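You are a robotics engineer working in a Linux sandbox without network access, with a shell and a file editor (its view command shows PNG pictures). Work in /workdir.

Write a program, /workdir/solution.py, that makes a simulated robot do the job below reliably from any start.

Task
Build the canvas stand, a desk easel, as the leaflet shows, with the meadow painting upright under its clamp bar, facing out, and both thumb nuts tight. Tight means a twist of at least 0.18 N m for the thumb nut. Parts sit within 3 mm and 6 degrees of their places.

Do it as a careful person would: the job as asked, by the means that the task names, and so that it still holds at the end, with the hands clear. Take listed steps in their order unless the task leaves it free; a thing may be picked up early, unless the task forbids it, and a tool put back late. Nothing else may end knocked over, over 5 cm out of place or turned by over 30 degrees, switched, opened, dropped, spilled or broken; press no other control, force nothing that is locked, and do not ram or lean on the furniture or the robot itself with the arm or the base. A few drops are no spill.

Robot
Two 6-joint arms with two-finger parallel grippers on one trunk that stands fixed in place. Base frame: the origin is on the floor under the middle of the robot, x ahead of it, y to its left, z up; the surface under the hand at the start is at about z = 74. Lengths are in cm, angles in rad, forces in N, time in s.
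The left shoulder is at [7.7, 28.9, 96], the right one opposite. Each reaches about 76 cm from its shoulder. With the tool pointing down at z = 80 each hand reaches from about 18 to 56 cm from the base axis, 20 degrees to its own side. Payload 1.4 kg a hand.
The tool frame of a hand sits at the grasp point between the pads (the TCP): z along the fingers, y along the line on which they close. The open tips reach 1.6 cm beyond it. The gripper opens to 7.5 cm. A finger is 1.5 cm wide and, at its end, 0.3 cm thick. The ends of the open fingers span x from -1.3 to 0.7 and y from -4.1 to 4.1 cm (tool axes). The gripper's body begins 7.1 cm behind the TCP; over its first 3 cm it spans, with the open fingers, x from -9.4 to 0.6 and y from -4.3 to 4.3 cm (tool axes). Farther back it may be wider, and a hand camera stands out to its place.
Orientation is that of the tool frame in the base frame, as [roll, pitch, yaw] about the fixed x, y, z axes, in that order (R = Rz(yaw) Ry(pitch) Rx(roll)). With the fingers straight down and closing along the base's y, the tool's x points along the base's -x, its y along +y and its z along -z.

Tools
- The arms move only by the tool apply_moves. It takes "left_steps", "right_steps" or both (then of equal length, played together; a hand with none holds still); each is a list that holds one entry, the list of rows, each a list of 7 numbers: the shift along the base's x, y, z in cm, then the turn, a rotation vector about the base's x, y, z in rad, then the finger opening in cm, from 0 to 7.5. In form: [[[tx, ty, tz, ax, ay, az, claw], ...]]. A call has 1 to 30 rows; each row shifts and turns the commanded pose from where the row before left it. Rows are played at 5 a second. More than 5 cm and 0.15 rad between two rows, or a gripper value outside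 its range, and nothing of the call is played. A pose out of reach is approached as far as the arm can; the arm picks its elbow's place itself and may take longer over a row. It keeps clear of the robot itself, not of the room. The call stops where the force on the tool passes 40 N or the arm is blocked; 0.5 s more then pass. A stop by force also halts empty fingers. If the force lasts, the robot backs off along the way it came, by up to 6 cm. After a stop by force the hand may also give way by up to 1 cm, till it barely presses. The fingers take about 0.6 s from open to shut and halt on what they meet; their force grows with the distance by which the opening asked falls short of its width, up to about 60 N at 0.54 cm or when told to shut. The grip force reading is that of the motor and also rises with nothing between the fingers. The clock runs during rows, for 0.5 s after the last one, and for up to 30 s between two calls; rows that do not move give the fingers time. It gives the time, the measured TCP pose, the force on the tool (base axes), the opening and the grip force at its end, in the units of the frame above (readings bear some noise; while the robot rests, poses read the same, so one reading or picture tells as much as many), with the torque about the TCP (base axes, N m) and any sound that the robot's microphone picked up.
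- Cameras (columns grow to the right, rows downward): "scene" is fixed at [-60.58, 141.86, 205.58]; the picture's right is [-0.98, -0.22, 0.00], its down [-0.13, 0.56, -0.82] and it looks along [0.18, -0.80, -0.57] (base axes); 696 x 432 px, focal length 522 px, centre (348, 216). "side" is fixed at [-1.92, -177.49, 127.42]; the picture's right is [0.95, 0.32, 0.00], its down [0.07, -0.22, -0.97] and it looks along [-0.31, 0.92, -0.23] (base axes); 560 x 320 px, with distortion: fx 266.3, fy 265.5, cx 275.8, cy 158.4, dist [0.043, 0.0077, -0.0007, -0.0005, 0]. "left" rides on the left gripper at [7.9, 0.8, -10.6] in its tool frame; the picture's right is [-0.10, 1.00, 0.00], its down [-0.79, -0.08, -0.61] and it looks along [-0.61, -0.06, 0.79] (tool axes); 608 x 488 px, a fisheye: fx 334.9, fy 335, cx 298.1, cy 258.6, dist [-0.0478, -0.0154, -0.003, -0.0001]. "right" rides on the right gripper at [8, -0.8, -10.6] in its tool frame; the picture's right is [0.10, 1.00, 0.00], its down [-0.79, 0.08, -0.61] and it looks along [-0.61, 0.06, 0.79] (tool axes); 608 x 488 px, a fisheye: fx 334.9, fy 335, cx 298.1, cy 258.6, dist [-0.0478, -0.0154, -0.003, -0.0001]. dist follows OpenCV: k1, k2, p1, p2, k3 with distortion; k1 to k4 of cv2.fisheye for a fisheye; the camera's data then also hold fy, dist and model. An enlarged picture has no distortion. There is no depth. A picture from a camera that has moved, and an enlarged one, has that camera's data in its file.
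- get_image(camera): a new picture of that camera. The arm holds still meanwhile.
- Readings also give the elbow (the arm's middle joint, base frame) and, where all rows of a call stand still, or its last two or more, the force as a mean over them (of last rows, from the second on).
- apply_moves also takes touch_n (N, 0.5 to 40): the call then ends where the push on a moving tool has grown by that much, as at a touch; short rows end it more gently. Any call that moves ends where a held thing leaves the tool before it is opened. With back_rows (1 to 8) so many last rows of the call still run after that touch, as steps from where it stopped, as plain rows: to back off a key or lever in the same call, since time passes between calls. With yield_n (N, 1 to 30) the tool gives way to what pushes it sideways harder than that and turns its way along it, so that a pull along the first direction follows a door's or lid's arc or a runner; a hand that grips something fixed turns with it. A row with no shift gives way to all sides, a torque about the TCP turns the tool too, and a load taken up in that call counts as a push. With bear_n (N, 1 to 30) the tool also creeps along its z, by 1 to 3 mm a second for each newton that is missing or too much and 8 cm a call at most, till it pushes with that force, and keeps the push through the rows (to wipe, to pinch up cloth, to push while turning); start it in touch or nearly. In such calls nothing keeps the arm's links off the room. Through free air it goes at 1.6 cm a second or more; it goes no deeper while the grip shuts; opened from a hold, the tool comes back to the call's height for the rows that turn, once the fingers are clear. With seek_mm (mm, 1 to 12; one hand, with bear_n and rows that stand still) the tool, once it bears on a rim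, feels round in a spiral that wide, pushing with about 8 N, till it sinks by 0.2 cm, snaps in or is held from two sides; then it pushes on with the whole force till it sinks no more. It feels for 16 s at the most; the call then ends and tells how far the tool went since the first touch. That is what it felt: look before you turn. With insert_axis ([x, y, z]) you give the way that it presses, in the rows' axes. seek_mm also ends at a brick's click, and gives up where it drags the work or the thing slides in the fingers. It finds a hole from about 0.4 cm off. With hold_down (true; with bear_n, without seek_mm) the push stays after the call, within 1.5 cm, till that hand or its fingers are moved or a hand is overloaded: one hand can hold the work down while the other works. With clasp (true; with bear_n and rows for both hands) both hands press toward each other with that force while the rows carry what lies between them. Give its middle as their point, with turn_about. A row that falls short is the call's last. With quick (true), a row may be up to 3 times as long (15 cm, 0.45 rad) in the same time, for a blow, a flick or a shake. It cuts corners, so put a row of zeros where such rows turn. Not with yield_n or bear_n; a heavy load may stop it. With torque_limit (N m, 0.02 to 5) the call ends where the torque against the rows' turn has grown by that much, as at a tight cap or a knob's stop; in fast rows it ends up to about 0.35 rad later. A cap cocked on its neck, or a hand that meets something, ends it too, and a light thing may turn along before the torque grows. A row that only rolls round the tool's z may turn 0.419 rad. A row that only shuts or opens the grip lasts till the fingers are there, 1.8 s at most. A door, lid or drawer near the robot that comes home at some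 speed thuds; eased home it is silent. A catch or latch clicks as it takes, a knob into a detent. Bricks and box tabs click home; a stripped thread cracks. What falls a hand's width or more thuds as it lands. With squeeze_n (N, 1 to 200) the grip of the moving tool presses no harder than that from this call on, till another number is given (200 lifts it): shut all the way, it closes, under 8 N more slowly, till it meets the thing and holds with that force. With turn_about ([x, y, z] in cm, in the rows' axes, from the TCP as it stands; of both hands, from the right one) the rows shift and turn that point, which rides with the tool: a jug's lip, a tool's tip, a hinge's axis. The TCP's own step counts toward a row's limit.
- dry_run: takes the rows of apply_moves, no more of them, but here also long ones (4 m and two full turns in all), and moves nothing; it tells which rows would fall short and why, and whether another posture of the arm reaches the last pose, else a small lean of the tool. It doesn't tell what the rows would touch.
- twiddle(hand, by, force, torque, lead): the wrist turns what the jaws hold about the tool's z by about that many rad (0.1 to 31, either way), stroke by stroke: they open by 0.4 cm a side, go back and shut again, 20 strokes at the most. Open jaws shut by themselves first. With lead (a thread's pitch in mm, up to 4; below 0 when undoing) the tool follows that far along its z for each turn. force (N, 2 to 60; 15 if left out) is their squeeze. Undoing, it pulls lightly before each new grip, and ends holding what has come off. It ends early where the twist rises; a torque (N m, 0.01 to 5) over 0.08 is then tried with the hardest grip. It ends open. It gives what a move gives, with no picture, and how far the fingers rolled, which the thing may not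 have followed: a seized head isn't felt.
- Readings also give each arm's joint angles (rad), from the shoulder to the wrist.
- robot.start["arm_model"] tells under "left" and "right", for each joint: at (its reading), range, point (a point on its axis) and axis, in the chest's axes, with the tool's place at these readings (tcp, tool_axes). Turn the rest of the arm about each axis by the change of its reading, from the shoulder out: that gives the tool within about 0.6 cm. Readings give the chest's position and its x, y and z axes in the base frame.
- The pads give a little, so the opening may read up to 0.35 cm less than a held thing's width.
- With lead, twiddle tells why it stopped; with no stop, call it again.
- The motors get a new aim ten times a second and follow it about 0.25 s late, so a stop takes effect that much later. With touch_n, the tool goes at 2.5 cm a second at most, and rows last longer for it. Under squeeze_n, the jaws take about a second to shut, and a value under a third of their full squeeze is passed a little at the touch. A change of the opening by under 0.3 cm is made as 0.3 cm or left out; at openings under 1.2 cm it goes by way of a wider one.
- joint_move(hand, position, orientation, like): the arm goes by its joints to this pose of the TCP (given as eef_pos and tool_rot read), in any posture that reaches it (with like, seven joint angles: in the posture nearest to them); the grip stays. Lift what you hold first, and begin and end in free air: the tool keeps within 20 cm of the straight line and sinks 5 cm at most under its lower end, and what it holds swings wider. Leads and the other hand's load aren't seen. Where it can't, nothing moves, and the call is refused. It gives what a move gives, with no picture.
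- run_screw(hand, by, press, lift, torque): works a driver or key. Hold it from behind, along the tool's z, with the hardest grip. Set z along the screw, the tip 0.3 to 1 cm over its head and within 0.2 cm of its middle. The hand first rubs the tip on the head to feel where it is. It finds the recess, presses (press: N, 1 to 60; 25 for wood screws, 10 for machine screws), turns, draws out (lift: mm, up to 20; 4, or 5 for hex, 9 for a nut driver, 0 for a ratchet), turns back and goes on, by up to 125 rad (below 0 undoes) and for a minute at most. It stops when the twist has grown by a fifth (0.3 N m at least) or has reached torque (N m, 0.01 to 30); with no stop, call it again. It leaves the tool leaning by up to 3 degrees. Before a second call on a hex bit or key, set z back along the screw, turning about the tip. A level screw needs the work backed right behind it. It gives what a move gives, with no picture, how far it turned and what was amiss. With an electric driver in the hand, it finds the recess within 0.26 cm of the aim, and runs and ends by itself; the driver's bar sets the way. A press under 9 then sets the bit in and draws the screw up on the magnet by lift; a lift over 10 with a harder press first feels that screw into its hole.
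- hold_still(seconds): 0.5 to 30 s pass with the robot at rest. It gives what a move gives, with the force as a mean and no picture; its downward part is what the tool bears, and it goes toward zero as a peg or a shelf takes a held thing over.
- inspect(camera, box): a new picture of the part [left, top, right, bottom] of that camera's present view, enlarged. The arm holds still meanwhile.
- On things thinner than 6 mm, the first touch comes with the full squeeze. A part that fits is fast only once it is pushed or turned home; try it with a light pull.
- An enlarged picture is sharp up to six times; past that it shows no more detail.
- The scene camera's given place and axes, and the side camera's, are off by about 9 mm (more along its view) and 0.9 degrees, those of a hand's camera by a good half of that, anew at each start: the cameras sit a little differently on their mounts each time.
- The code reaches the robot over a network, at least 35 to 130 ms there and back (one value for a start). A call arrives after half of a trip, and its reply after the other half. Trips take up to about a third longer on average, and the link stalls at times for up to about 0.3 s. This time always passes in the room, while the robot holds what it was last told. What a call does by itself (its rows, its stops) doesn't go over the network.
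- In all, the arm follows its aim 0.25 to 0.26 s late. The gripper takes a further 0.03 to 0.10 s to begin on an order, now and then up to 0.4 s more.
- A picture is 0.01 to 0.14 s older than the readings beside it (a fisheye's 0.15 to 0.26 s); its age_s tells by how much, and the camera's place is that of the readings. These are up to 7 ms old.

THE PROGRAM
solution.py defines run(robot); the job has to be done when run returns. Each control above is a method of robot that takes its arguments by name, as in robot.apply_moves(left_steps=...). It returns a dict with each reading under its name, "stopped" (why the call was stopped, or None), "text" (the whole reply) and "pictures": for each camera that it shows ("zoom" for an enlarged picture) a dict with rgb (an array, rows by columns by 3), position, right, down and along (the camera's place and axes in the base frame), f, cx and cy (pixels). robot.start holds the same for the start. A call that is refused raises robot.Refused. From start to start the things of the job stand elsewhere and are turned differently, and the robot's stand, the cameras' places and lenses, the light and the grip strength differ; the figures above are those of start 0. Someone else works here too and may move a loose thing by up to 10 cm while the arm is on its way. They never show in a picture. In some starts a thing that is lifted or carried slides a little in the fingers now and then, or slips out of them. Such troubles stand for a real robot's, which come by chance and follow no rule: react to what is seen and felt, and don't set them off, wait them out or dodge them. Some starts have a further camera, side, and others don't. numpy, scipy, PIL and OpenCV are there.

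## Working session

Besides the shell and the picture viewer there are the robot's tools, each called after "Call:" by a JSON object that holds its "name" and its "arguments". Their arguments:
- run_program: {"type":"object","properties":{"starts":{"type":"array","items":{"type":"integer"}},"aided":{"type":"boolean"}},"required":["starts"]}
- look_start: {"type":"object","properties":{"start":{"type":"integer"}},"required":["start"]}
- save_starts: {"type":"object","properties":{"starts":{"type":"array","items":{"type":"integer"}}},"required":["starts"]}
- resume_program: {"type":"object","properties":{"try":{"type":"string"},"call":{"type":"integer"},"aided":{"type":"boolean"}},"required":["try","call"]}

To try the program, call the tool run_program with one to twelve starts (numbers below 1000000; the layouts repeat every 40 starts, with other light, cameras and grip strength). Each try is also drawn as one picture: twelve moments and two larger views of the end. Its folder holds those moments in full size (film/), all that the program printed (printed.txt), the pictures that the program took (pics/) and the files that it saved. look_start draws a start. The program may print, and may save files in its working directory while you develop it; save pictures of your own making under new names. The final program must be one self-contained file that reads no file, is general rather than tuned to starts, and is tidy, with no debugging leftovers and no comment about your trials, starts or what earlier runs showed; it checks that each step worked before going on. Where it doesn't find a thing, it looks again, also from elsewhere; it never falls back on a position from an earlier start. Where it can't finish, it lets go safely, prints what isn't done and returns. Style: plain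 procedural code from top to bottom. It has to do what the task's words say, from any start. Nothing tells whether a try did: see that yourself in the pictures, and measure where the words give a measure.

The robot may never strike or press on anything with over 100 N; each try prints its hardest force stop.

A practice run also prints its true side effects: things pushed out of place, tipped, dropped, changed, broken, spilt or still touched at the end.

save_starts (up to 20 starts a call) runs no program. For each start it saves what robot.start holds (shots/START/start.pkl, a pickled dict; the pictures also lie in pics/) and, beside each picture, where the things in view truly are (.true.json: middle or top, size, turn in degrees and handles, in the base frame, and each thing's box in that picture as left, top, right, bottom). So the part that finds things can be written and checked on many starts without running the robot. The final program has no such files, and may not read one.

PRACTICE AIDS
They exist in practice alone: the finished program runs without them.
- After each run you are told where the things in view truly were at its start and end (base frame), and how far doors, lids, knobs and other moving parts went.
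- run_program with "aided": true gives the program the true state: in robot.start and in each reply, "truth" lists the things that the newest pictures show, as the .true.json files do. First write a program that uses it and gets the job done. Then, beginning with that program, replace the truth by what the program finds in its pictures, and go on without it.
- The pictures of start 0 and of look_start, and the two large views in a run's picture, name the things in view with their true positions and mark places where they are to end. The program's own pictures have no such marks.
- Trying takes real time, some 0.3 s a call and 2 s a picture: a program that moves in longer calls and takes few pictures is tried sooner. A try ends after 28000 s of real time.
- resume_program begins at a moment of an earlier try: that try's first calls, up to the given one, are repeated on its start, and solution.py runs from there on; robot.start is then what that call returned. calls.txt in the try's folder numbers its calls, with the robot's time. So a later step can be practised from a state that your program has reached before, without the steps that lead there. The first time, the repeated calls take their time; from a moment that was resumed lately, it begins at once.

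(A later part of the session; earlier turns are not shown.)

```bash
cd /workdir; cat src/4_estimate.py src/5_vision.py
```

```text
# ------------------------------------------------------------------------------------ what is where
# One Kalman filter holds the errors of both arms and the poses of all things.  An arm has six rows of
# six: joint offsets, errors of its root and its flange, sag under weight, camera mount, passing drift.

ARM_SLOT = {"left": slice(0, 36), "right": slice(36, 72)}
SLOT = {name: slice(72 + 6 * k, 78 + 6 * k) for k, name in enumerate(KINDS)}
STATE = 72 + 6 * len(KINDS)
DRIFT = np.array([0.0015, 0.0015, 0.002, 0.003, 0.003, 0.003])
SAG = np.array([0, 0.5, 0.7, 9, 6, 0]) * 1e-4
ARM_SPREAD = np.r_[[0.04] * 6, [0.015] * 3, [0.4] * 3, [0.01] * 3, [0.15] * 3,
                   0, 1e-4, 1.5e-4, 5e-4, 5e-4, 8e-4, [0.008] * 3, 0.3, 0.35, 0.6, DRIFT]


def spread(angles, shifts, axes=EYE):
    """Covariance of a pose from its spreads about and along the given axes."""
    A = np.kron(np.eye(2), axes[:3, :3])
    return A @ np.diag(np.r_[np.broadcast_to(angles, 3), np.broadcast_to(shifts, 3)] ** 2) @ A.T


def shifted(covariance, T):
    """A covariance given in the axes of T, in the axes that T is given in."""
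    return adjoint(T) @ covariance @ adjoint(T).T


def table_spread(T, angle, shift):
    """Covariance, in its own axes, of a thing that lies on the table."""
    return spread((0.002, 0.002, angle), (shift, shift, 0.02), inv(T))


def note_joints(hand, joints):
    """Take a new joint reading; the drift fades as the arm moves."""
    arm = S.arm[hand]
    change = np.abs(joints - arm.joints).max()
    keep = np.exp(-change / 0.15) * (0.85 if change > 0 else 1)
    drift = np.arange(STATE)[ARM_SLOT[hand]][30:]
    S.x[drift] *= keep
    S.P[drift] *= keep
    S.P[:, drift] *= keep
    S.P[drift, drift] += (1 - keep ** 2) * DRIFT ** 2
    frames = arm_frames(arm.root, joints)
    masses = ((2, frames[2][:3, 3]), (3, frames[3][:3, 3]), (6, (frames[6] @ at(-3, 0, -12))[:3, 3]))
    arm.joints = joints
    arm.lever = np.array([sum(np.cross(place - frames[k][:3, 3], -Z) @ frames[k][:3, axis]
                              for link, place in masses if link > k) for k, axis in enumerate(JOINT_AXES)])


def true_root(hand):
    return S.arm[hand].root @ nudge(S.x[ARM_SLOT[hand]][6:12])


def true_joints(hand, x=None):
    offsets, _, _, sag, _, drift = (S.x if x is None else x)[ARM_SLOT[hand]].reshape(6, 6)
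    return S.arm[hand].joints + offsets + (SAG + sag) * S.arm[hand].lever + drift


def chain(name, x):
    """World pose of a hand or thing in state x, and how it shifts and turns with that state."""
    if name == "table":
        return EYE, np.zeros((6, STATE))
    if name in HANDS:
        errors = x[ARM_SLOT[name]].reshape(6, 6)
        root = S.arm[name].root @ nudge(errors[1])
        frames = arm_frames(root, true_joints(name, x))
        T = frames[-1] @ nudge(errors[2])
        axes = np.stack([adjoint(F)[:, axis] for F, axis in zip(frames, JOINT_AXES)], 1)
        J = np.zeros((6, STATE))
        J[:, ARM_SLOT[name]] = np.hstack([axes, adjoint(root), adjoint(T), axes * S.arm[name].lever,
                                          np.zeros((6, 6)), axes])
        return T, J
    thing = S.things[name]
    T, J = chain(thing.parent, x)
    T = T @ thing.pose @ nudge(x[SLOT[name]])
    J[:, SLOT[name]] += adjoint(T)
    return T, J


def camera_chain(hand, x):
    T, J = chain(hand, x)
    mount = np.arange(STATE)[ARM_SLOT[hand]][24:30]
    T = T @ S.arm[hand].mount @ nudge(x[mount])
    J[:, mount] += adjoint(T)
    return T, J


def where(name):
    return chain(name, S.x)[0]


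def form_of(name):
    return SHAPES[KINDS.get(name, "fingers")]


def middle_of(name):
    return placed(where(name), form_of(name).middle[None])[0]


def put(name, parent, T, covariance):
    """Start the belief about a thing anew: it is at world pose T and moves with its parent."""
    S.things[name] = SimpleNamespace(parent=parent, pose=inv(where(parent)) @ T, firm=False, trust=2)
    slot = SLOT[name]
    S.x[slot] = S.P[slot] = S.P[:, slot] = 0
    S.P[slot, slot] = covariance


def loosen(name, covariance):
    S.P[SLOT[name], SLOT[name]] += covariance
    S.things[name].firm = False


def retwin(name, twin):
    """Describe a symmetric thing by another of its equal poses."""
    S.things[name].pose = S.things[name].pose @ twin
    A, slot = adjoint(inv(twin)), SLOT[name]
    S.P[slot] = A @ S.P[slot]
    S.P[:, slot] = S.P[:, slot] @ A.T


def forget(name):
    S.last_seen[name] = middle_of(name)
    del S.things[name]


def commit(x, P):
    S.x, S.P = x.copy(), (P + P.T) / 2
    for name, thing in S.things.items():
        thing.pose = thing.pose @ nudge(S.x[SLOT[name]])
        S.x[SLOT[name]] = 0


def children(parent):
    return [name for name, thing in S.things.items() if thing.parent == parent]


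# ------------------------------------------------------------------------------------ pictures

GOOD = 0.45  # a thing counts as seen when this share of its outline is found
OPPONENTS = np.array([[0.2, 0.3, 0.1], [1.0, -1.0, 0.0], [0.4, 0.4, -0.8]], np.float32)


def project(lens, points):
    x, y, z = np.moveaxis(points, -1, 0)
    if lens.get("model") == "fisheye":
        off = np.hypot(x, y) + 1e-9
        angle = np.minimum(np.arctan2(off, z), 1.45)
        gain = angle * np.polyval([*lens["dist"][::-1], 1], angle * angle) / off
    else:
        gain = 1 / np.maximum(z, 1e-3)
    return np.stack([lens["f"] * gain * x + lens["cx"], lens.get("fy", lens["f"]) * gain * y + lens["cy"]], -1) - 0.5


def rays(lens, pixels):
    """Directions, in the camera's axes, of the pixels of a fisheye picture."""
    flat = (pixels + 0.5 - (lens["cx"], lens["cy"])) / lens["f"]
    angle = length(flat)
    for _ in range(8):
        angle = np.minimum(length(flat) / np.polyval([*lens["dist"][::-1], 1], angle * angle), 1.45)
    return np.concatenate([np.sin(angle)[..., None] * unit(flat), np.cos(angle)[..., None]], -1)


def sample(image, pixels):
    u, v = np.moveaxis(pixels.astype(np.float32), -1, 0)
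    return cv2.remap(image, u, v, cv2.INTER_LINEAR, borderMode=cv2.BORDER_REPLICATE)


def cell(pic, pixels):
    """Row and column of the pixels, held inside the picture."""
    rows, columns = pic.cover.shape
    return (np.clip(pixels[..., 1] + 0.5, 0, rows - 1).astype(int),
            np.clip(pixels[..., 0] + 0.5, 0, columns - 1).astype(int))


def robot_cover(lens, camera):
    """For each pixel the distance from which on the robot or the picture's border hides things."""
    rows, columns = lens["rgb"].shape[:2]
    cover = np.full((rows, columns), 1e3, np.float32)
    centres = np.vstack([ball_centres(h, true_joints(h), S.arm[h].opening) for h in HANDS])
    centres, radii = placed(inv(camera), centres), np.tile(BALL_RADII, 2) + 0.3
    spots = project(lens, centres)
    sizes = length(project(lens, centres + radii[:, None] * unit(np.cross(centres, Z + 0.01 * X))) - spots)
    for k in np.argsort(-length(centres)):
        if centres[k, 2] > radii[k] and np.abs(spots[k]).max() < 5000:
            cv2.circle(cover, tuple(spots[k].astype(int)), int(min(sizes[k], 3000)),
                       float(length(centres[k]) - radii[k] / 2), -1)
    cv2.rectangle(cover, (0, 0), (columns - 1, rows - 1), 0, 6)
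    if lens.get("model") == "fisheye":
        v, u = np.ogrid[:rows, :columns]
        cover[np.hypot(u - lens["cx"], v - lens["cy"]) > 0.95 * lens["f"]] = 0
    return cover


def table_grey(lens, camera, tones):
    """The commonest colour where the middle of the table must be."""
    x, y = grid(np.arange(38, 62, 0.5), np.arange(-45, 45, 0.5))
    pixels = project(lens, placed(inv(camera), np.stack([x, y, TABLE_Z + 0 * x], -1)))
    pixels = pixels[(np.abs(pixels - (304, 160)) < (270, 150)).all(1)]
    found = sample(tones, pixels[None])[0]
    found = found[found[:, 0] > np.percentile(found[:, 0], 25)][::3]
    alike = length(found[:, None, 1:] - found[None, :, 1:]) < 0.07
    plain = np.exp(-(found[:, 2] / 0.6) ** 2)
    return np.median(found[alike[np.argmax(alike.sum(1) * plain)]], 0)


def prepare(hand, lens):
    """A picture with all that the searches and fits need of it."""
    arm, camera = S.arm[hand], camera_chain(hand, S.x)[0]
    zoom = 1.0 if lens.get("model") == "fisheye" else float(np.clip(lens["f"] / 335, 1, 2.5))
    rgb = lens["rgb"].astype(np.float32)
    logs = np.log(cv2.GaussianBlur(rgb, (0, 0), 1.0 * zoom) + 6)
    tones = np.dstack([logs[..., 1], logs[..., 0] - logs[..., 1], logs[..., 1] - logs[..., 2]])
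    if arm.grey is None:
        arm.grey = table_grey(lens, camera, tones)
    tones -= arm.grey
    odds = np.stack([np.exp(-0.5 * (((tones - np.float32(mean)) / np.float32(width)) ** 2).sum(-1))
                     for mean, width in COLOURS.values()])
    odds /= odds.sum(0) + 0.004
    ridge = tones[..., 0] - cv2.GaussianBlur(tones[..., 0], (0, 0), 5 * zoom)
    pale = np.clip(ridge / 0.12, 0, 1) * (odds[0] + odds[CLASSES.index("paper")])
    balance = np.exp([-arm.grey[1], 0, arm.grey[2]]).astype(np.float32)
    return SimpleNamespace(hand=hand, lens=lens, zoom=zoom, cover=robot_cover(lens, camera),
                           odds=np.concatenate([odds, pale[None], np.full_like(pale, 0.5)[None]]),
                           image=(cv2.GaussianBlur(rgb, (0, 0), 0.6 * zoom) * balance) @ OPPONENTS.T)


def outline(form, T, pick):
    """For poses T in the camera's axes: which edge samples show, whether on the silhouette, and their
    places and outward directions in the thing's axes."""
    view = unit(inv(T)[:, None, :3, 3] - form.centre[pick])
    first, second = dot(view, form.face[pick]) > 0, dot(view, form.other[pick]) > 0
    pose, k = np.nonzero((first != second) | (first & (form.radius[pick] < 0.2) & (len(T) == 1)))
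    rim, view, k = (first != second)[pose, k], view[pose, k], pick[k]
    across = unit(np.cross(form.tangent[k], view))
    across *= np.sign(dot(across, form.out[k]) + 1e-9)[:, None]
    points = form.centre[k] + form.radius[k, None] * np.where(rim[:, None], across, form.out[k])
    return pose, k, rim, points, across


def contrast(pic, form, T, stride=1):
    """How well each pose lays the thing's silhouette on a patch of its colour, and the samples in view."""
    pose, k, rim, points, across = outline(form, T, np.nonzero(form.colour < len(CLASSES) - 1)[0][::stride])
    pose, k, points, across = pose[rim], k[rim], points[rim], across[rim] * length(form.out[k[rim]])[:, None]
    R = T[pose, :3, :3]
    points, across = (R @ points[..., None])[..., 0] + T[pose, :3, 3], (R @ across[..., None])[..., 0]
    inner, outer = cell(pic, project(pic.lens, points - 0.22 * across)), cell(pic, project(pic.lens, points + 0.45 * across))
    shown = (np.minimum(pic.cover[inner], pic.cover[outer]) > length(points)) & (points[:, 2] > 0)
    colour = form.colour[k]
    value = pic.odds[(colour, *inner)] * (1 - pic.odds[(colour, *outer)]) * (0.6 + 0.4 * pic.odds[(0, *outer)])
    count = np.bincount(pose, shown, len(T))
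    return np.bincount(pose, value * shown, len(T)) / (count + 0.3 * (np.bincount(pose, None, len(T)) - count) + 1), count


def scenery(x):
    """All solids of the known things, in the world."""
    names = list(S.things)
    return (np.concatenate([chain(n, x)[0] @ form_of(n).poses for n in names]),
            np.concatenate([form_of(n).half - 0.3 * form_of(n).corner[:, None] * (1, 1, 0) for n in names]))


def hidden(solids, eye, points):
    """Which points lie behind a solid, seen from the eye."""
    poses, half = inv(solids[0]), np.maximum(solids[1][:, None] - 0.06, 0.01)
    start = placed(poses, eye[None])
    way = placed(poses, points) - start + 1e-9
    near, far = (-half - start) / way, (half - start) / way
    enter, leave = np.minimum(near, far).max(-1), np.maximum(near, far).min(-1)
    return ((enter < leave) & (enter < 1) & (leave > 0)).any(0)


def find_edges(pic, name, x, span, solids):
    """Look across each visible edge sample for the edge in the picture, up to span pixels off."""
    form, T, camera = form_of(name), chain(name, x)[0], camera_chain(pic.hand, x)[0]
    pick = np.nonzero((length(form.out) < 1.1) & ((name in KINDS) | (form.colour < len(CLASSES) - 1)))[0]
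    _, k, rim, points, across = outline(form, (inv(camera) @ T)[None], pick)
    seen = placed(inv(camera) @ T, points)
    pixels = project(pic.lens, seen)
    shown = (seen[:, 2] > 1) & (length(seen) > 7.5)
    if name in KINDS:
        shown &= pic.cover[cell(pic, pixels)] > length(seen)
        shown[shown] = ~hidden(solids, camera[:3, 3], placed(T, (points + 0.05 * across)[shown]))
    if (shown & rim).sum() < 6:
        return None
    share = shown[rim].mean()
    k, rim, points, across, seen, pixels = (a[shown] for a in (k, rim, points, across, seen, pixels))
    along = unit(project(pic.lens, seen + 0.01 * rotated(inv(camera) @ T, form.tangent[k])) - pixels)
    normal = along[:, ::-1] * (1, -1)
    normal *= np.sign(dot(normal, project(pic.lens, seen + 0.01 * rotated(inv(camera) @ T, across)) - pixels))[:, None]
    offsets = np.arange(-span - 1, span + 1.1, 0.5)
    track = pixels[:, None] + pic.zoom * offsets[:, None] * normal[:, None]
    profile = sum(sample(pic.image, track + pic.zoom * aside * along[:, None]) for aside in (-1.5, 0, 1.5)) / 3
    slope = length(profile[:, 2:] - profile[:, :-2]) / (profile[..., :1].mean(1) + 15)
    colour, reach = form.colour[k, None], 2 * pic.zoom * normal[:, None]
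    agree = pic.odds[(colour, *cell(pic, track - reach))] * (1 - 0.7 * pic.odds[(colour, *cell(pic, track + reach))])
    agree = np.where(rim[:, None], agree, 0.3)[:, 2:-2]
    peak = (slope[:, 1:-1] >= slope[:, 2:]) & (slope[:, 1:-1] > slope[:, :-2])
    score = peak * np.sqrt(slope[:, 1:-1]) * (0.25 + agree) * np.exp(-(offsets[2:-2] / span) ** 2)
    best, each = score.argmax(1), np.arange(len(k))
    before, top, after = (slope[each, best + d] for d in range(3))
    offset = offsets[best + 2] + 0.25 * (before - after) / np.minimum(before - 2 * top + after, -1e-9)
    weight = peak[each, best] * np.clip((top - 0.02) / 0.05, 0, 1) * np.where(rim, 1, 0.4)
    return SimpleNamespace(k=k, rim=rim, points=points, normal=normal, weight=weight, agree=agree[each, best],
                           target=pixels + pic.zoom * offset[:, None] * normal, offset=offset, shown=share)


def relative_chain(pic, name, x):
    """A thing's pose in the camera's axes, and its step in its own axes for a change of the state."""
    T, J = chain(name, x)
    camera, K = camera_chain(pic.hand, x)
    return inv(camera) @ T, adjoint(inv(T)) @ (J - K)


def edge_information(pic, T, edges, softness, middle):
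    """Normal equations of one thing's edge misfits for a step of that thing."""
    pixels = project(pic.lens, placed(T, edges.points))
    slopes = np.stack([dot(project(pic.lens, placed(T, edges.points + 1e-3 * e)) - pixels, edges.normal) / 1e-3
                       for e in np.eye(3)], 1)
    A, misfit = np.hstack([np.cross(edges.points, slopes), slopes]), dot(edges.target - pixels, edges.normal)
    noise = np.hypot(0.7 * pic.zoom, 0.04 * length(slopes))
    weight = edges.weight / noise ** 2 / (1 + (misfit / (softness * noise)) ** 2) ** 2
    info, pull = A.T @ (A * weight[:, None]), A.T @ (weight * misfit)
    blunt = np.linalg.inv(np.eye(6) + info @ shifted(spread(0.002, 0.02), at(*middle)))
    return blunt @ info, blunt @ pull


def fit(pic, names, x, spans=(7, 5, 3, 2, 2)):
    """Adjust the state so that the things' edges lie on the picture's.  Returns the state, its
    covariance, and for each thing in view the share of its silhouette that was found."""
    P, found = S.P, {}
    for span in spans:
        solids = scenery(x) if S.things else None
        found = {name: find_edges(pic, name, x, span, solids) for name in names}
        found = {name: edges for name, edges in found.items() if edges is not None}
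        for softness in (0.8 * span, 0.4 * span + 0.7) if found else ():
            H, info, pull = [], np.zeros((6 * len(found),) * 2), []
            for k, (name, edges) in enumerate(found.items()):
                T, J = relative_chain(pic, name, x)
                info[6 * k:6 * k + 6, 6 * k:6 * k + 6], b = edge_information(pic, T, edges, softness, form_of(name).middle)
                H.append(J)
                pull.append(b)
            H = np.vstack(H)
            gain = S.P @ H.T @ np.linalg.inv(np.eye(len(H)) + info @ H @ S.P @ H.T)
            step = S.x - x + gain @ (np.concatenate(pull) + info @ H @ (x - S.x))
            x = x + step / max(1, np.abs((H @ step).reshape(-1, 6) / (0.1, 0.1, 0.1, 2, 2, 2)).max())
            P = S.P - gain @ info @ H @ S.P
    return x, P, {name: support(edges) for name, edges in found.items()}


def support(edges):
    good = (np.abs(edges.offset) < 1.3) * edges.weight * np.clip(edges.agree / 0.15, 0, 1)
    return good[edges.rim].sum() / (edges.rim.sum() + 2)


def explore(pic, names, P, x):
    """Random search, within the covariance P, for the state that best lays the things on their colours."""
    values, axes = np.linalg.eigh(P)
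    root = (axes * np.sqrt(np.maximum(values, 0))).T
    chains = [(form_of(name), *relative_chain(pic, name, x)) for name in names]
    elite = np.zeros((1, STATE))
    for scale in (1.3, 0.6, 0.3, 0.15, 0.07):
        trials = elite[S.random.integers(len(elite), size=700)] + scale * S.random.normal(size=(700, STATE)) @ root
        trials = np.vstack([elite, trials])
        score = 0
        for form, T, J in chains:
            poses = nudge(trials @ (adjoint(T) @ J).T) @ T if len(names) > 1 else T @ nudge(trials @ J.T)
            score = score + contrast(pic, form, poses, 3 if len(names) > 1 else 1)[0] * np.sqrt(form.reach)
        elite = trials[np.argsort(-score)[:int(2 + 10 * scale)]]
    return x + elite[0]


def doubt(pic, name, P):
    """By how many pixels the thing may be off in the picture."""
    T, J = relative_chain(pic, name, S.x)
    form = form_of(name)
    points = form.skin[::7]
    G = np.concatenate([-skew(points), np.tile(np.eye(3), (len(points), 1, 1))], -1) @ J
    return 335 * np.mean(np.sqrt(dot(G @ P, G).sum(-1)) / length(placed(T, points)))


def shown_share(pic, name):
    """The share of a thing's outline that should show in the picture."""
    edges = find_edges(pic, name, S.x, 2, scenery(S.x))
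    return 0 if edges is None else edges.shown


def track(pic, names, need=GOOD):
    """Fit some things together and take over what those with enough support tell."""
    start = S.x
    x, P, shares = fit(pic, names, start)
    if names and sum(shares.values()) < 0.85 * len(names) and np.median([doubt(pic, name, S.P) for name in names]) > 4.5:
        guess = explore(pic, names, S.P, S.x)
        other = fit(pic, names, guess)
        if sum(other[2].values()) > sum(shares.values()) + 0.03 * len(names):
            start, (x, P, shares) = guess, other
    good = [name for name in shares if shares[name] > need]
    if good and len(good) < len(shares):
        x, P, _ = fit(pic, good, start)
    if good:
        commit(x, P)
    for name in good:
        S.things[name].firm = True
    return shares


def slack(name):
    """Covariance of what may have happened to a thing unseen."""
    if S.things[name].parent in HANDS:
        return shifted(spread((0.01, 0.15, 0.01), (0.5, 0.03, 0.5)), inv(S.things[name].pose) @ at(*PAD))
    return table_spread(where(name), 0.12, 1.0)


def absorb(pic):
    """Bring the belief in line with a picture.  Returns the support of each thing that should show."""
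    names = [name for name in KINDS if name in S.things and shown_share(pic, name)]
    groups = {name: [part for part in [name] + children(name) if part in names]
              for name in S.things if S.things[name].parent != "base"}
    shares = track(pic, [part for name, group in groups.items() if S.things[name].firm for part in group])
    for name, group in groups.items():
        if group and not S.things[name].firm:
            shares.update(track(pic, group))
        if name in shares and max(shares.get(part, 0) for part in group) < GOOD and shown_share(pic, name) > 0.35:
            before, firm = S.P.copy(), S.things[name].firm
            loosen(name, slack(name))
            second = track(pic, group, 0.65)
            if S.things[name].firm:
                shares.update(second)
            else:
                S.P, S.things[name].firm = before, firm
    return shares


def claimed(pic, names):
    """Mask of the pixels that these things fill."""
    mask, camera = np.zeros(pic.cover.shape, np.uint8), inv(camera_chain(pic.hand, S.x)[0])
    for name in names:
        form = form_of(name)
        for T, half in zip(camera @ where(name) @ form.poses, form.half):
            cuts = [np.linspace(-h, h, int(h / 4) + 2) for h in half + 0.1]
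            for a, b, c in zip(*grid(*(range(len(cut) - 1) for cut in cuts))):
                corners = placed(T, np.stack(grid(cuts[0][a:a + 2], cuts[1][b:b + 2], cuts[2][c:c + 2]), -1))
                if corners[:, 2].min() > 1:
                    cv2.fillConvexPoly(mask, cv2.convexHull(project(pic.lens, corners).astype(np.int32)), 1)
    return mask > 0


def likeliest(pic, name, ways):
    """Score and pose on the table that best suit a thing which may lie anywhere in the picture."""
    form, camera = form_of(name), camera_chain(pic.hand, S.x)[0]
    colour = np.bincount(form.colour[form.colour < len(CLASSES) - 1]).argmax()
    taken = claimed(pic, set(S.things) - {name})
    pixels = np.argwhere((pic.odds[colour] > 0.5) & (pic.cover > 100) & ~taken)[:, ::-1]
    if len(pixels) < 10:
        return 0, None
    count = min(30000, 40 * len(pixels))
    sight = rotated(camera, rays(pic.lens, pixels[S.random.integers(len(pixels), size=count)].astype(float)))
    yaw = S.random.uniform(-PI, PI, count)
    poses = turn(2, yaw / 5 - PI / 2 if name == "leaflet" else yaw) @ np.array(form.lies)[S.random.choice(ways, count)]
    poses[:, 2, 3] += REST_FLOOR * (name == "painting" and len(ways) == 1)
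    anchors = (form.centre - 0.25 * form.out)[form.colour == colour]
    anchors = anchors[S.random.integers(len(anchors), size=(2, count))]
    anchors = anchors[0] + (anchors[1] - anchors[0]) * S.random.uniform(0, name not in ("cup", "painting"), (count, 1))
    anchors = placed(poses, anchors[:, None])[:, 0]
    spots = camera[:3, 3] + sight * ((anchors[:, 2] - camera[2, 3]) / np.minimum(sight[:, 2], -1e-3))[:, None] - anchors
    poses = (at(spots[:, 0], spots[:, 1]) @ poses)[(np.abs(spots[:, :2] - (55, 0)) < (40, 70)).all(1)]
    for keep, stride, jitter in ((150, 3, 0), (40, 2, 0.08), (20, 2, 0.04), (10, 1, 0.02), (1, 1, 0.01)):
        if not len(poses):
            return 0, None
        if jitter:
            poses = np.repeat(poses, 1500 // len(poses), 0)
            dx, dy, yaw = jitter * S.random.normal(size=(3, len(poses))) * (np.arange(len(poses)) % 10 > 0)
            middles = at(*placed(poses, form.middle[None])[:, 0].T)
            poses = middles @ at(dx * (2 + form.reach), dy * (2 + form.reach)) @ turn(2, yaw) @ inv(middles) @ poses
        score = contrast(pic, form, inv(camera) @ poses, stride)[0]
        score *= ~taken[cell(pic, project(pic.lens, placed(inv(camera) @ poses, form.middle[None])[:, 0]))]
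        order = np.argsort(-score)[:keep]
        poses, score = poses[order], score[order]
    return score[0], poses[0]


def settle(pic, name, T):
    """Fit a thing on the table, and its look-alike turn, from a rough pose; keep the better if it is good."""
    form, before, best = form_of(name), (S.x.copy(), S.P.copy(), dict(S.things)), None
    for guess in [T] + ([T @ form.flip] if form.flip is not None else []):
        put(name, "table", guess, table_spread(guess, 0.5, 10))
        x, P, shares = fit(pic, [name], S.x, (9, 7, 5, 3, 3, 2, 2))
        share = shares.get(name, 0)
        if best is None or share > best[0]:
            best = (share, x, P, S.things[name])
    S.x, S.P, S.things = before
    if best[0] > 0.55:
        S.things[name] = best[3]
        best[3].firm, best[3].trust = True, 0
        commit(*best[1:3])
    return best[0]


def discover(pic, name, any_way=False):
    """Search the whole picture for a thing on the table."""
    score, T = likeliest(pic, name, range(len(form_of(name).lies) if any_way else 1))
    share = settle(pic, name, T) if score > 0.25 else 0
    return score, share
```

```bash
cd /workdir; cat src/6_planning.py src/6b_grips.py src/7_motion.py
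```

```text
# ------------------------------------------------------------------------------------ reach and room

TRUNK = shape([box(at(3, 0, 82), (28, 87, 10), None), box(at(-5, 0, 100), (10, 10, 120), None),
               box(at(6, 30, 94), (11, 11, 16), None), box(at(6, -30, 94), (11, 11, 16), None),
               box(at(65, 76, 88), (60, 16, 28), None), box(at(65, -76, 88), (60, 16, 28), None)])
BALL_SLACK = np.r_[0.3 * (HAND_BALLS[:, 4] == 0), [0.8] * len(ARM_BALLS)]
FLOOR_CREDIT = np.r_[0.15 * (HAND_BALLS[:, 2] > 0), [0] * len(ARM_BALLS)]  # fingertips may go nearer to the table
OUTER_BALLS = np.r_[np.arange(len(HAND_BALLS)), np.arange(4, len(ARM_BALLS)) + len(HAND_BALLS)]
HORIZON = 4.0
HOME = {hand: np.array([0.55 * SIDE[hand], -0.55, 1.95, 1.25, 0, 0]) for hand in HANDS}


def reach(hand, T):
    """True joint angles for tool poses, and the room (about in rad) that is left to the arm's limits."""
    offsets, _, flange = S.x[ARM_SLOT[hand]].reshape(6, 6)[:3]
    joints, stretch = arm_joints(true_root(hand), T @ inv(nudge(flange)))
    read = joints - offsets
    return joints, np.minimum(np.minimum(read - JOINT_LOW, JOINT_HIGH - read).min(-1), stretch / 5)


def layout(*without):
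    """Shapes and world poses of the things that lie or stand about."""
    return [(form_of(name), where(name)) for name, thing in S.things.items()
            if name not in without and thing.parent not in (*HANDS, *without)]


def stand_before(name, site):
    """Shapes and world poses of the stand at a site, as it is when this part's turn comes."""
    earlier = list(SEATS)[:list(SEATS).index(name)] if name in SEATS else []
    return [(form_of("base"), site)] + [(form_of(part), site @ SEATS[part][0]) for part in earlier]


def gap_to(form, T, points, radii=0.0):
    """How far balls stay from a thing, up to the horizon."""
    radii, gaps = np.broadcast_to(radii, points.shape[:-1]), np.full(points.shape[:-1], HORIZON)
    near = length(points - placed(T, form.middle[None])) < form.reach + HORIZON + radii
    gaps[near] = np.minimum(depth_to(T @ form.poses, form.half, form.corner, points[near]).min(0) - radii[near], HORIZON)
    return gaps.min(-1)


def arm_gap(hand, joints, opening, world):
    """How far an arm stays from the table, the trunk and the things."""
    centres, radii = ball_centres(hand, joints, opening)[..., OUTER_BALLS, :], (BALL_RADII + BALL_SLACK)[OUTER_BALLS]
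    gaps = [(centres[..., 2] - TABLE_Z - radii + FLOOR_CREDIT[OUTER_BALLS]).min(-1), gap_to(TRUNK, EYE, centres, radii)]
    return np.minimum.reduce(gaps + [gap_to(form, T, centres, radii) for form, T in world])


def thing_gap(name, poses, world):
    """How far a thing in each of these poses stays from the trunk and the other things."""
    form = form_of(name)
    skin = placed(poses, form.skin[::2])
    gaps = gap_to(TRUNK, EYE, skin)
    for other, T in world:
        near = length(placed(poses, form.middle[None]) - placed(T, other.middle[None]))[..., 0] \
            < form.reach + other.reach + HORIZON
        if near.any():
            theirs = placed(inv(poses[near]) @ T, other.skin[::3])
            gaps[near] = np.minimum.reduce([gaps[near], gap_to(other, T, skin[near]), gap_to(form, EYE, theirs)])
    return gaps


def bulk(hand, joints, load=True):
    """An arm and what it holds as balls: centres and radii."""
    centres = [ball_centres(hand, joints, S.arm[hand].opening)]
    for name in children(hand) if load else ():
        centres.append(placed(arm_frames(true_root(hand), joints)[-1] @ S.things[name].pose, form_of(name).skin[::6]))
    centres = np.concatenate(centres, -2)
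    return centres, np.r_[BALL_RADII, np.zeros(centres.shape[-2] - len(BALL_RADII))]


def balls_gap(mine, my_radii, theirs, their_radii):
    squares = dot(mine, mine)[..., None] + dot(theirs, theirs)[..., None, :] - 2 * mine @ np.swapaxes(theirs, -1, -2)
    return ((np.sqrt(np.maximum(squares, 0)) - their_radii).min(-1) - my_radii).min(-1)


def mutual_gap(hand, joints, others):
    """How far an arm stays from the other arm in any of the given postures."""
    mine = bulk(hand, joints)
    return np.minimum.reduce([balls_gap(*mine, *bulk(OTHER[hand], other)) for other in np.atleast_2d(others)])


def travel_gap(hand, joints, world):
    """The least gap of an arm with its load in these postures."""
    gaps = np.minimum(arm_gap(hand, joints, S.arm[hand].opening, world),
                      mutual_gap(hand, joints, true_joints(OTHER[hand])) - 2)
    for name in children(hand):
        poses = arm_frames(true_root(hand), joints)[-1] @ S.things[name].pose
        skin = placed(poses, form_of(name).skin[::3])
        links = ball_centres(hand, joints, 0)[..., len(HAND_BALLS):len(HAND_BALLS) + 9, :]
        gaps = np.minimum.reduce([gaps, thing_gap(name, poses, world), skin[..., 2].min(-1) - TABLE_Z,
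                                  length(skin[..., None, :] - links[..., None, :, :]).min((-1, -2)) - 4.5])
    return gaps


def route(hand, goal, margin=2.5):
    """Joint waypoints from where the arm is to the goal, clear of everything; None if none is found."""
    world, start = layout(), true_joints(hand)
    ends = travel_gap(hand, np.array([start, goal]), world)

    def free(a, b):
        way = np.linspace(a, b, int(np.abs(b - a).max() / 0.025) + 2)
        need = np.minimum.reduce([margin + 0 * way[:, 0], ends[0] - 0.3 + 6 * np.abs(way - start).max(1),
                                  ends[1] - 0.3 + 6 * np.abs(way - goal).max(1)])
        return all((travel_gap(hand, way[part], world) >= need[part]).all()
                   for part in (slice(2, None, 5), slice(None)) if len(way[part]))

    def effort(a, b):
        return length((a - b) * (1.5, 1.5, 1.2, 0.7, 0.7, 0.5))

    if free(start, goal):
        return np.array([goal])
    count = 500
    vias = start + S.random.uniform(0, 1, (count, 1)) * (goal - start) + S.random.uniform(0, 1, (count, 1)) * (
        S.random.normal(size=(count, 6)) * 0.6 - (0, 0.7, 0, 0, 0, 0))
    vias = np.clip(vias, JOINT_LOW + 0.2 + (0, 0.4, 0.5, 0, 0, 0), JOINT_HIGH - 0.2)
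    vias = vias[travel_gap(hand, vias, world) > margin + 0.5]
    onward, backward = [], []
    for via in vias[np.argsort(effort(start, vias) + effort(vias, goal))][:150:2]:
        reached, reaches = free(start, via), free(via, goal)
        if reached and reaches:
            return np.array([via, goal])
        onward += [via] * reached
        backward += [via] * reaches
    pairs = sorted(((a, b) for a in onward for b in backward), key=lambda pair: effort(*pair))
    for a, b in pairs[:40]:
        if free(a, b):
            return np.array([a, b, goal])
    return None


# ------------------------------------------------------------------------------------ grips

HAND_GAP = 2.5
PLAY, RELEASE = 1.8, 1.2  # the fingers open this much wider than a thing, to take it and to leave it
SQUEEZE = {"nut": 30, "cup": 15, "painting": 30}
ALL_ROUND = np.arange(24) * PI / 12
FROM_ABOVE = PI + np.arange(8) * PI / 18


def grips_across(axis, width, anchors, angles=ALL_ROUND, aside=PAD[0]):
    """Tool poses that close along one axis of a thing, with the pads' tips at the anchors."""
    k, angle, spin = grid(range(len(anchors[0])), angles, (0, PI))
    across = (turn(2, -PI / 2), EYE, turn(0, PI / 2))[axis]
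    poses = at(*np.array(anchors)[:, k]) @ across @ turn(1, angle) @ turn(2, spin) @ at(-aside, 0, -PAD[2])
    return poses, np.full(len(poses), float(width))


def with_raised(form, poses, width):
    """Adds the same grips raised as far as the table demands, for each way the thing can lie."""
    T = np.array(form.lies)[:, None] @ poses
    height = placed(T, gripper_points(width + PLAY))[..., 2] - (BALL_RADII + BALL_SLACK - FLOOR_CREDIT)[:len(HAND_BALLS)]
    lift = TABLE_Z + 0.45 - height.min(-1)
    keep = (np.abs(T[..., 2, 1]) < 0.1) & (lift > 0.05) & (lift < 1.3)
    raised = inv(np.array(form.lies))[:, None] @ at(z=lift) @ T
    return np.concatenate([poses, raised[keep]]), np.r_[width, np.broadcast_to(width, keep.shape)[keep]]


def grip_set(kind, weight, *groups):
    """All grips of a thing that give the pads enough hold, each with a cost for its weakness."""
    form, squeeze = SHAPES[kind], SQUEEZE.get(kind, 55)
    poses, width = with_raised(form, *(np.concatenate(parts) for parts in zip(*groups)))
    x, z = grid(np.arange(-1.1, 0.6, 0.2), np.arange(-1.1, 1.6, 0.2))
    pad = np.stack([x, 0 * x, z], -1)
    touch = np.ones((len(poses), len(pad)), bool)
    for side in (-1, 1):
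        points = placed(poses @ at(y=side * (width / 2 - 0.15)), pad)
        touch &= depth_to(form.poses, form.half, form.corner, points).min(-2) < 0
    count = touch.sum(1) + 1e-9
    centre = touch @ pad / count[:, None]
    radius = (touch * length(pad - centre[:, None])).sum(1) / count + 1e-3
    lever = length((placed(inv(poses), form.middle[None])[:, 0] - centre) * (1, 0, 1))
    cost = 10 / count + weight * lever / (radius * squeeze)
    palm = gap_to(form, EYE, placed(poses, gripper_points(np.minimum(width + PLAY, 7.5))), HAND_BALLS[:, 3])
    keep = (count > 15) & (cost < 1.8) & (palm > 0.6)
    return SimpleNamespace(pose=poses[keep], width=width[keep], cost=cost[keep], least=0.35,
                           number=np.arange(keep.sum()))


def bar_grips(kind, weight, places):
    form = SHAPES[kind]
    (_, wide, thick), (_, y, z) = 2 * form.half[0], form.poses[0][:3, 3]
    return grip_set(kind, weight, grips_across(1, wide, grid(places, [y], [z])), grips_across(2, thick, grid(places, [y], [z])))


def all_grips():
    socket_tops = placed(RISE, np.array([[-6, 0, -2.2], [6, 0, -2.2]])).T
    return {
        "base": grip_set("base", 4, grips_across(0, 3.6, socket_tops)),
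        "upright": grip_set("upright", 0.25, grips_across(0, 2.0, grid([0], [0], (6, 8, 10.5))),
                            grips_across(0, 1.4, grid([0], [0], (14, 19))), grips_across(1, 1.2, grid([0], [0], (8, 15)))),
        "ledge": bar_grips("ledge", 1.0, (-8.8, -7.8, -4, 0, 4, 7.8, 8.8)),
        "back rail": bar_grips("back rail", 0.45, (0, 3.5, 5.5, 6.7)),
        "clamp bar": bar_grips("clamp bar", 0.8, (-6.7, -4, 0, 4, 6.7)),
        "head rail": bar_grips("head rail", 0.3, (0, 3.5, 6.7)),
        "nut": grip_set("nut", 0.3, grips_across(1, 2.6, grid([0], [0], [1.1]), FROM_ABOVE, 0),
                        grips_across(1, 2.6, grid([0], [0], [0.9]), ALL_ROUND[:10:3], 0), grips_across(2, 1.4, grid([0], [0], [0.7]))),
        "cup": grip_set("cup", 0.3, grips_across(1, 3.7, grid([0], [0], (2.1, 3)), ALL_ROUND[:13]),
                        grips_across(2, 4.2, grid([0], [0], [2.1]))),
        "painting": grip_set("painting", 0.8, grips_across(1, 1.6, grid((-7, -3, 0, 3, 7), [0], (10.9, 11.7))),
                             grips_across(1, 1.6, grid((-7.5, 7.5), [0], (5.5, 8.5))), grips_across(1, 1.6, grid((-4, 4), [0], [1.6]))),
    }


GRIPS = all_grips()


def few(grips, extra, count=None):
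    """A varied handful of the cheapest grips, with an extra cost added."""
    cost = grips.cost + extra
    k = np.argsort(cost + S.random.uniform(0, 0.6, len(cost)))[:np.isfinite(cost).sum()][:count]
    return SimpleNamespace(pose=grips.pose[k], width=grips.width[k], cost=cost[k], least=grips.least, number=grips.number[k])


def present_grip(name):
    """The grip that a hand has on a thing; it is judged less strictly than one that is only planned."""
    return SimpleNamespace(pose=inv(S.things[name].pose)[None], width=np.array([S.arm[S.things[name].parent].opening]),
                           cost=np.zeros(1), least=0.02, number=np.zeros(1, int))


def backed(T, distance, upward=0.8):
    """Tool poses drawn back and up from a grip, in the plane of the fingers."""
    y, z = T[..., :3, 1], T[..., :3, 2]
    return at(*np.moveaxis(distance * unit(upward * (Z - y * y[..., 2:]) - z), -1, 0)) @ T


def path_cost(hand, poses, opening, world, least):
    """Cost of taking the tool through each column of poses; infinite where it cannot go.
    Without a world only the arm's reach is judged."""
    joints, room = reach(hand, poses)
    room = np.where(np.abs(np.diff(joints, axis=0)).max((0, -1)) < 1.2, room.min(0), 0)
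    cost = np.where(room > least / 6, 0.08 / np.maximum(room, 0.05), np.inf)
    for station in joints if world is not None else ():
        left = np.isfinite(cost)
        gap = arm_gap(hand, station[left], np.broadcast_to(np.minimum(opening, 7.5), cost.shape)[left], world)
        cost[left] += np.where(gap > least, 0.3 / len(joints) / np.maximum(gap, 0.3), np.inf)
    return cost


def table_cost(hand, name, T, world, grips):
    """Cost of picking up or putting down a thing at T, for each twin turn and grip."""
    poses = T[..., None, None, :, :] @ form_of(name).twins[:, None] @ grips.pose
    cost = path_cost(hand, np.stack([poses, backed(poses, 5), at(z=4.5) @ poses]), grips.width + PLAY, world, grips.least)
    return cost + np.where(np.abs(poses[..., 2, 1]) < 0.15, 0, np.inf)


TIPS = np.arange(8) * 0.14


def tipping(T, grip, angle, share):
    """Tool poses that tip the painting, standing at T, toward the robot by an angle while the fingers close.
    The hand keeps its own tilt; the painting turns about the near edge of its rest until the two agree."""
    facing = np.sign(T[0, 1])
    hinge, pads = at(0, -3 * facing, -REST_FLOOR), at(*np.moveaxis(placed(grip, PAD[None])[..., 0, :], -1, 0))
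    return (T @ hinge @ turn(0, facing * angle * share) @ inv(hinge)
            @ pads @ turn(0, facing * angle * (1 - share)) @ inv(pads) @ grip)


def tipping_cost(hand, T, world, grips):
    """Cost of taking the painting out of its rest, for each angle of tipping and grip."""
    first, last = (tipping(T, grips.pose, TIPS[:, None], share) for share in (0, 1))
    poses = np.stack([first, backed(first, 5), last, last @ inv(grips.pose) @ at(z=4.5) @ grips.pose])
    cost = path_cost(hand, poses, grips.width + PLAY + 3 * TIPS[:, None], world, grips.least)
    from_above = (grips.pose[:, 2, 2] < -0.8) & (grips.pose[:, 2, 3] > 11)
    return cost + np.where(from_above | (TIPS[:, None] == 0), 2.5 * TIPS[:, None], np.inf)


def seat_path(name):
    """Poses, relative to its seat, that a part passes on its way there; the first is the seat itself."""
    entry = SEATS[name][1][0]
    if KINDS[name] == "nut":
        return at(z=[0, 0, 0.5, 1, entry + 1]) @ turn(2, np.array([0, -0.9, 0, 0.9, 0]))
    return at(y=-2.5 * (name == "painting") * np.array([0, 0, 1]), z=[0, entry / 2, entry + 3])


def seat_cost(hand, name, base, world, grips):
    """Cost of mounting a part on the base, for each twin turn and grip."""
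    path = (base @ SEATS[name][0] @ seat_path(name))[:, None, None] @ form_of(name).twins[:, None] @ grips.pose
    screwed = KINDS[name] == "nut"
    cost = path_cost(hand, np.concatenate([backed(path[:1], 2 if screwed else 5), path]), grips.width + RELEASE, world, grips.least)
    lever = np.abs(placed(grips.pose, PAD[None])[:, 0, 0]) * (name in BARS)
    unfit = (screwed & (grips.pose[:, 2, 2] > -0.99)) | (lever * (name == "head rail") > 4.5)
    return cost + np.where(unfit, np.inf, 0.12 * lever)


def hands_gap(mine, my_width, theirs, their_width):
    """About how far apart two hands stay with these grips, as one comes in and the other leaves."""
    some = slice(len(HAND_BALLS) - 1, 0, -3)
    a, b = ([placed(poses @ at(z=back), gripper_points(width + PLAY)[..., some, :]) for back in (0, -5)]
            for poses, width in ((mine, my_width), (theirs, their_width)))
    return np.minimum.reduce([balls_gap(a[i], HAND_BALLS[some, 3], b[j], HAND_BALLS[some, 3])
                              for i, j in ((0, 0), (0, 1), (1, 0))]) - 0.5


def air_poses(name, count):
    """Random poses of a thing in the air between the arms."""
    poses = at(*S.random.uniform((26, -28, 88), (54, 28, 118), (count, 3)).T)
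    poses[:, :3, :3] = Rotation.from_quat(S.random.normal(size=(count, 4))).as_matrix()
    return poses @ at(*-form_of(name).middle)


def pass_costs(name, giver, offered, asked):
    """Rough cost of passing a thing on, for each offered grip, twin turn and asked grip."""
    poses, theirs = air_poses(name, 1200), form_of(name).twins[:, None] @ asked.pose
    reached = np.array([reach(OTHER[giver], T @ theirs)[1] > 0.13 for T in poses[:, None, None]], np.float32)
    costs = np.full((len(offered.cost), *theirs.shape[:2]), np.inf)
    for k, (grip, width) in enumerate(zip(offered.pose, offered.width)):
        shared = reached[reach(giver, poses @ grip)[1] > 0.13].sum(0) + 1e-3
        gap = hands_gap(grip, width, theirs, asked.width)
        costs[k] = np.where((gap > HAND_GAP) & (shared > 1), 1 / np.maximum(gap, 1) + 2 / np.sqrt(shared), np.inf)
    return costs + asked.cost


def plan_handover(name, giver, offered, asked):
    """Where in the air the other hand can take a thing over.  Returns the cost, the giver's grip number,
    the thing's pose, and the twin turn and grip number of the taker."""
    if not len(offered.cost) or not len(asked.cost):
        return (np.inf,)
    form, taker, world, poses = form_of(name), OTHER[giver], layout(name), air_poses(name, 4000)
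    costs = pass_costs(name, giver, offered, asked) + offered.cost[:, None, None]
    order = np.argsort(costs + S.random.uniform(0, 0.7, costs.shape), None)[:min(20, np.isfinite(costs).sum())]
    if not len(order):
        return (np.inf,)
    a, twin, b = np.unravel_index(order, costs.shape)
    mine, theirs = (np.stack([grips, grips @ at(z=-5)]) for grips in (offered.pose[a], form.twins[twin] @ asked.pose[b]))
    total = costs[a, twin, b] + sum(path_cost(hand, poses[:, None] @ way[:, None], 0, None, 0.7)
                                    for hand, way in ((giver, mine), (taker, theirs)))
    for p, k in zip(*np.unravel_index(np.argsort(total, None)[:min(150, np.isfinite(total).sum())], total.shape)):
        my_joints, their_joints = reach(giver, poses[p] @ mine[:, k])[0], reach(taker, poses[p] @ theirs[:, k])[0]
        my_opening, their_opening = offered.width[a[k]] + PLAY, asked.width[b[k]] + PLAY
        gaps = balls_gap(ball_centres(giver, my_joints[:, None], my_opening), BALL_RADII,
                         ball_centres(taker, their_joints, their_opening), BALL_RADII)
        if min(gaps.min(), arm_gap(giver, my_joints, my_opening, world).min(), arm_gap(taker, their_joints, their_opening, world).min(),
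               thing_gap(name, poses[p][None], world)[0], placed(poses[p], form.skin)[:, 2].min() - TABLE_Z - 3) > HAND_GAP:
            return total[p, k], offered.number[a[k]], poses[p], twin[k], asked.number[b[k]]
    return (np.inf,)


# ------------------------------------------------------------------------------------ moving and looking

def note(reply):
    S.reply = reply
    for hand in HANDS:
        if hand + "_joint angles" in reply:
            note_joints(hand, read_joints(reply, hand))
            S.arm[hand].opening = reply[hand + "_grip_width"]
    return reply


def check_hold(hand):
    for name in children(hand):
        if S.arm[hand].opening < 0.5:
            forget(name)
            raise Trouble(f"the {name} left the fingers")


def play(hand, steps, **options):
    """Play rows of shift and turn.  Returns why they were cut short, or None."""
    rows = [[float(v) for v in (*step, S.arm[hand].claw)] for step in steps]
    for first in range(0, len(rows), 30):
        stopped = note(S.robot.apply_moves(**{hand + "_steps": [rows[first:first + 30]]}, **options))["stopped"]
        check_hold(hand)
        if stopped:
            return stopped
    return None


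def follow(hand, path, pace=1.0, **options):
    """Move through true joint waypoints, counted from where the arm is; pace 1 is 3 cm a row."""
    arm, path = S.arm[hand], np.vstack([true_joints(hand), path])
    way = np.vstack([np.linspace(a, b, int(np.abs(b - a).max() / 0.01) + 2) for a, b in zip(path, path[1:])])
    way += arm.joints - path[0]
    poses = arm_frames(arm.root, way)[-1]
    far, angle = apart(poses[:-1], poses[1:])
    effort = np.r_[0, np.cumsum(np.maximum.reduce([far / 3, angle / 0.1, np.abs(np.diff(way, axis=0)).max(1) / 0.12]))]
    count = int(effort[-1] / pace) + 1
    speeds = np.r_[0.4, 0.7, np.ones(count - 1), 0.6, 0.3] if count > 3 else np.ones(count)
    marks = np.r_[0, np.cumsum(speeds)] / speeds.sum() * effort[-1]
    poses = arm_frames(arm.root, np.stack([np.interp(marks, effort, angles) for angles in way.T], 1))[-1]
    steps = np.hstack([np.diff(poses[:, :3, 3], axis=0), step_of(poses[1:] @ inv(poses[:-1]))[:, :3]])
    return play(hand, np.vstack([steps, np.zeros((1 + (count > 3), 6))]), **options)


def straight(hand, goal, pace=0.5, start=None, **options):
    """One straight move of the tool toward a true pose, reckoned from where it is or from a given start."""
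    start = where(hand) if start is None else start
    far, angle = apart(start, goal)
    joints, room = reach(hand, between(start, goal, np.linspace(0, 1, int(max(far, 20 * angle)) + 2)))
    if room.min() < min(room[0], 0) - 0.06:
        raise Trouble(f"the {hand} hand cannot reach there")
    return follow(hand, joints[1:] - joints[0] + true_joints(hand), pace, **options)


def glide(hand, goal, pace=0.5, within=0.15, tries=3, tip=ZERO):
    """Move straight to a pose and trim what the soft joints leave over; tip is the point that counts."""
    for _ in range(tries):
        stopped = straight(hand, goal, pace)
        far, angle = apart(where(hand) @ at(*tip), goal @ at(*tip))
        if stopped:
            raise Trouble(f"the {hand} hand was stopped: {stopped}")
        if far < within and angle < 0.003 + within / 12:
            break
    return far


def travel(hand, goal, pace=1.0):
    """Go to true joint angles by a free way; the other arm makes room if it has to."""
    other = OTHER[hand]
    for attempt in range(4):
        blocked = mutual_gap(hand, np.linspace(true_joints(hand), goal, 12), true_joints(other)).min() < 5
        if (blocked or attempt) and not children(other) and np.abs(true_joints(other) - HOME[other]).max() > 0.2:
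            way = route(other, HOME[other])
            if way is not None:
                follow(other, way, 1.3)
        way = route(hand, goal, 2.5 if attempt < 2 else 1.2)
        if way is not None:
            stopped = follow(hand, way, pace if children(hand) else 1.3)
            for name in children(hand):
                loosen(name, slack(name) / 4)
            if np.abs(true_joints(hand) - goal).max() < 0.12:
                return
            if stopped:
                raise Trouble(f"the {hand} hand was stopped: {stopped}")
    raise Trouble(f"no free way was found for the {hand} hand")


def set_claw(hand, opening, squeeze=200):
    S.arm[hand].claw = float(np.clip(opening, 0, 7.5))
    play(hand, np.zeros((1, 6)), squeeze_n=squeeze)


def snap(hand, focus=None, radius=None):
    """A picture from a hand's camera; with a focus, an enlarged one of the ball round that point."""
    if focus is None:
        return prepare(hand, S.robot.get_image(camera=hand)["pictures"][hand])
    lens, seen = S.robot.start["pictures"][hand], placed(inv(camera_chain(hand, S.x)[0]), focus[None])[0]
    half = int(np.clip(lens["f"] * radius / length(seen), 50, 200))
    u, v = np.clip(project(lens, seen), half, np.array(lens["rgb"].shape[1::-1]) - half - 1).astype(int).tolist()
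    return prepare(hand, S.robot.inspect(camera=hand, box=[u - half, v - half, u + half, v + half])["pictures"]["zoom"])


def chart_table(pic):
    """Add what a picture shows of the table top to its map."""
    seen = placed(inv(camera_chain(pic.hand, S.x)[0]), S.floor)
    spots = cell(pic, project(pic.lens, seen))
    shown = (pic.cover[spots] > 100) & (seen[:, 2] > 0) & ~claimed(pic, S.things)[spots]
    S.grey_votes += shown * (pic.odds[0][spots] - 0.6)


def table_margin(points):
    """How far points lie inside the table's outline."""
    top = cv2.morphologyEx((S.grey_votes > 0.1).reshape(MAP_CELLS).astype(np.uint8), cv2.MORPH_OPEN, np.ones((5, 5)))
    _, labels, stats, _ = cv2.connectedComponentsWithStats(top)
    inside = S.floor[labels.ravel() == 1 + stats[1:, cv2.CC_STAT_AREA].argmax(), :2]
    corners = cv2.convexHull(inside.astype(np.float32))[:, 0]
    inward = unit(np.roll(corners, -1, 0) - corners)[:, ::-1] * (-1, 1)
    return (points[..., :2] @ inward.T - dot(corners, inward)).min(-1)


MAP_CELLS = (85, 151)
```

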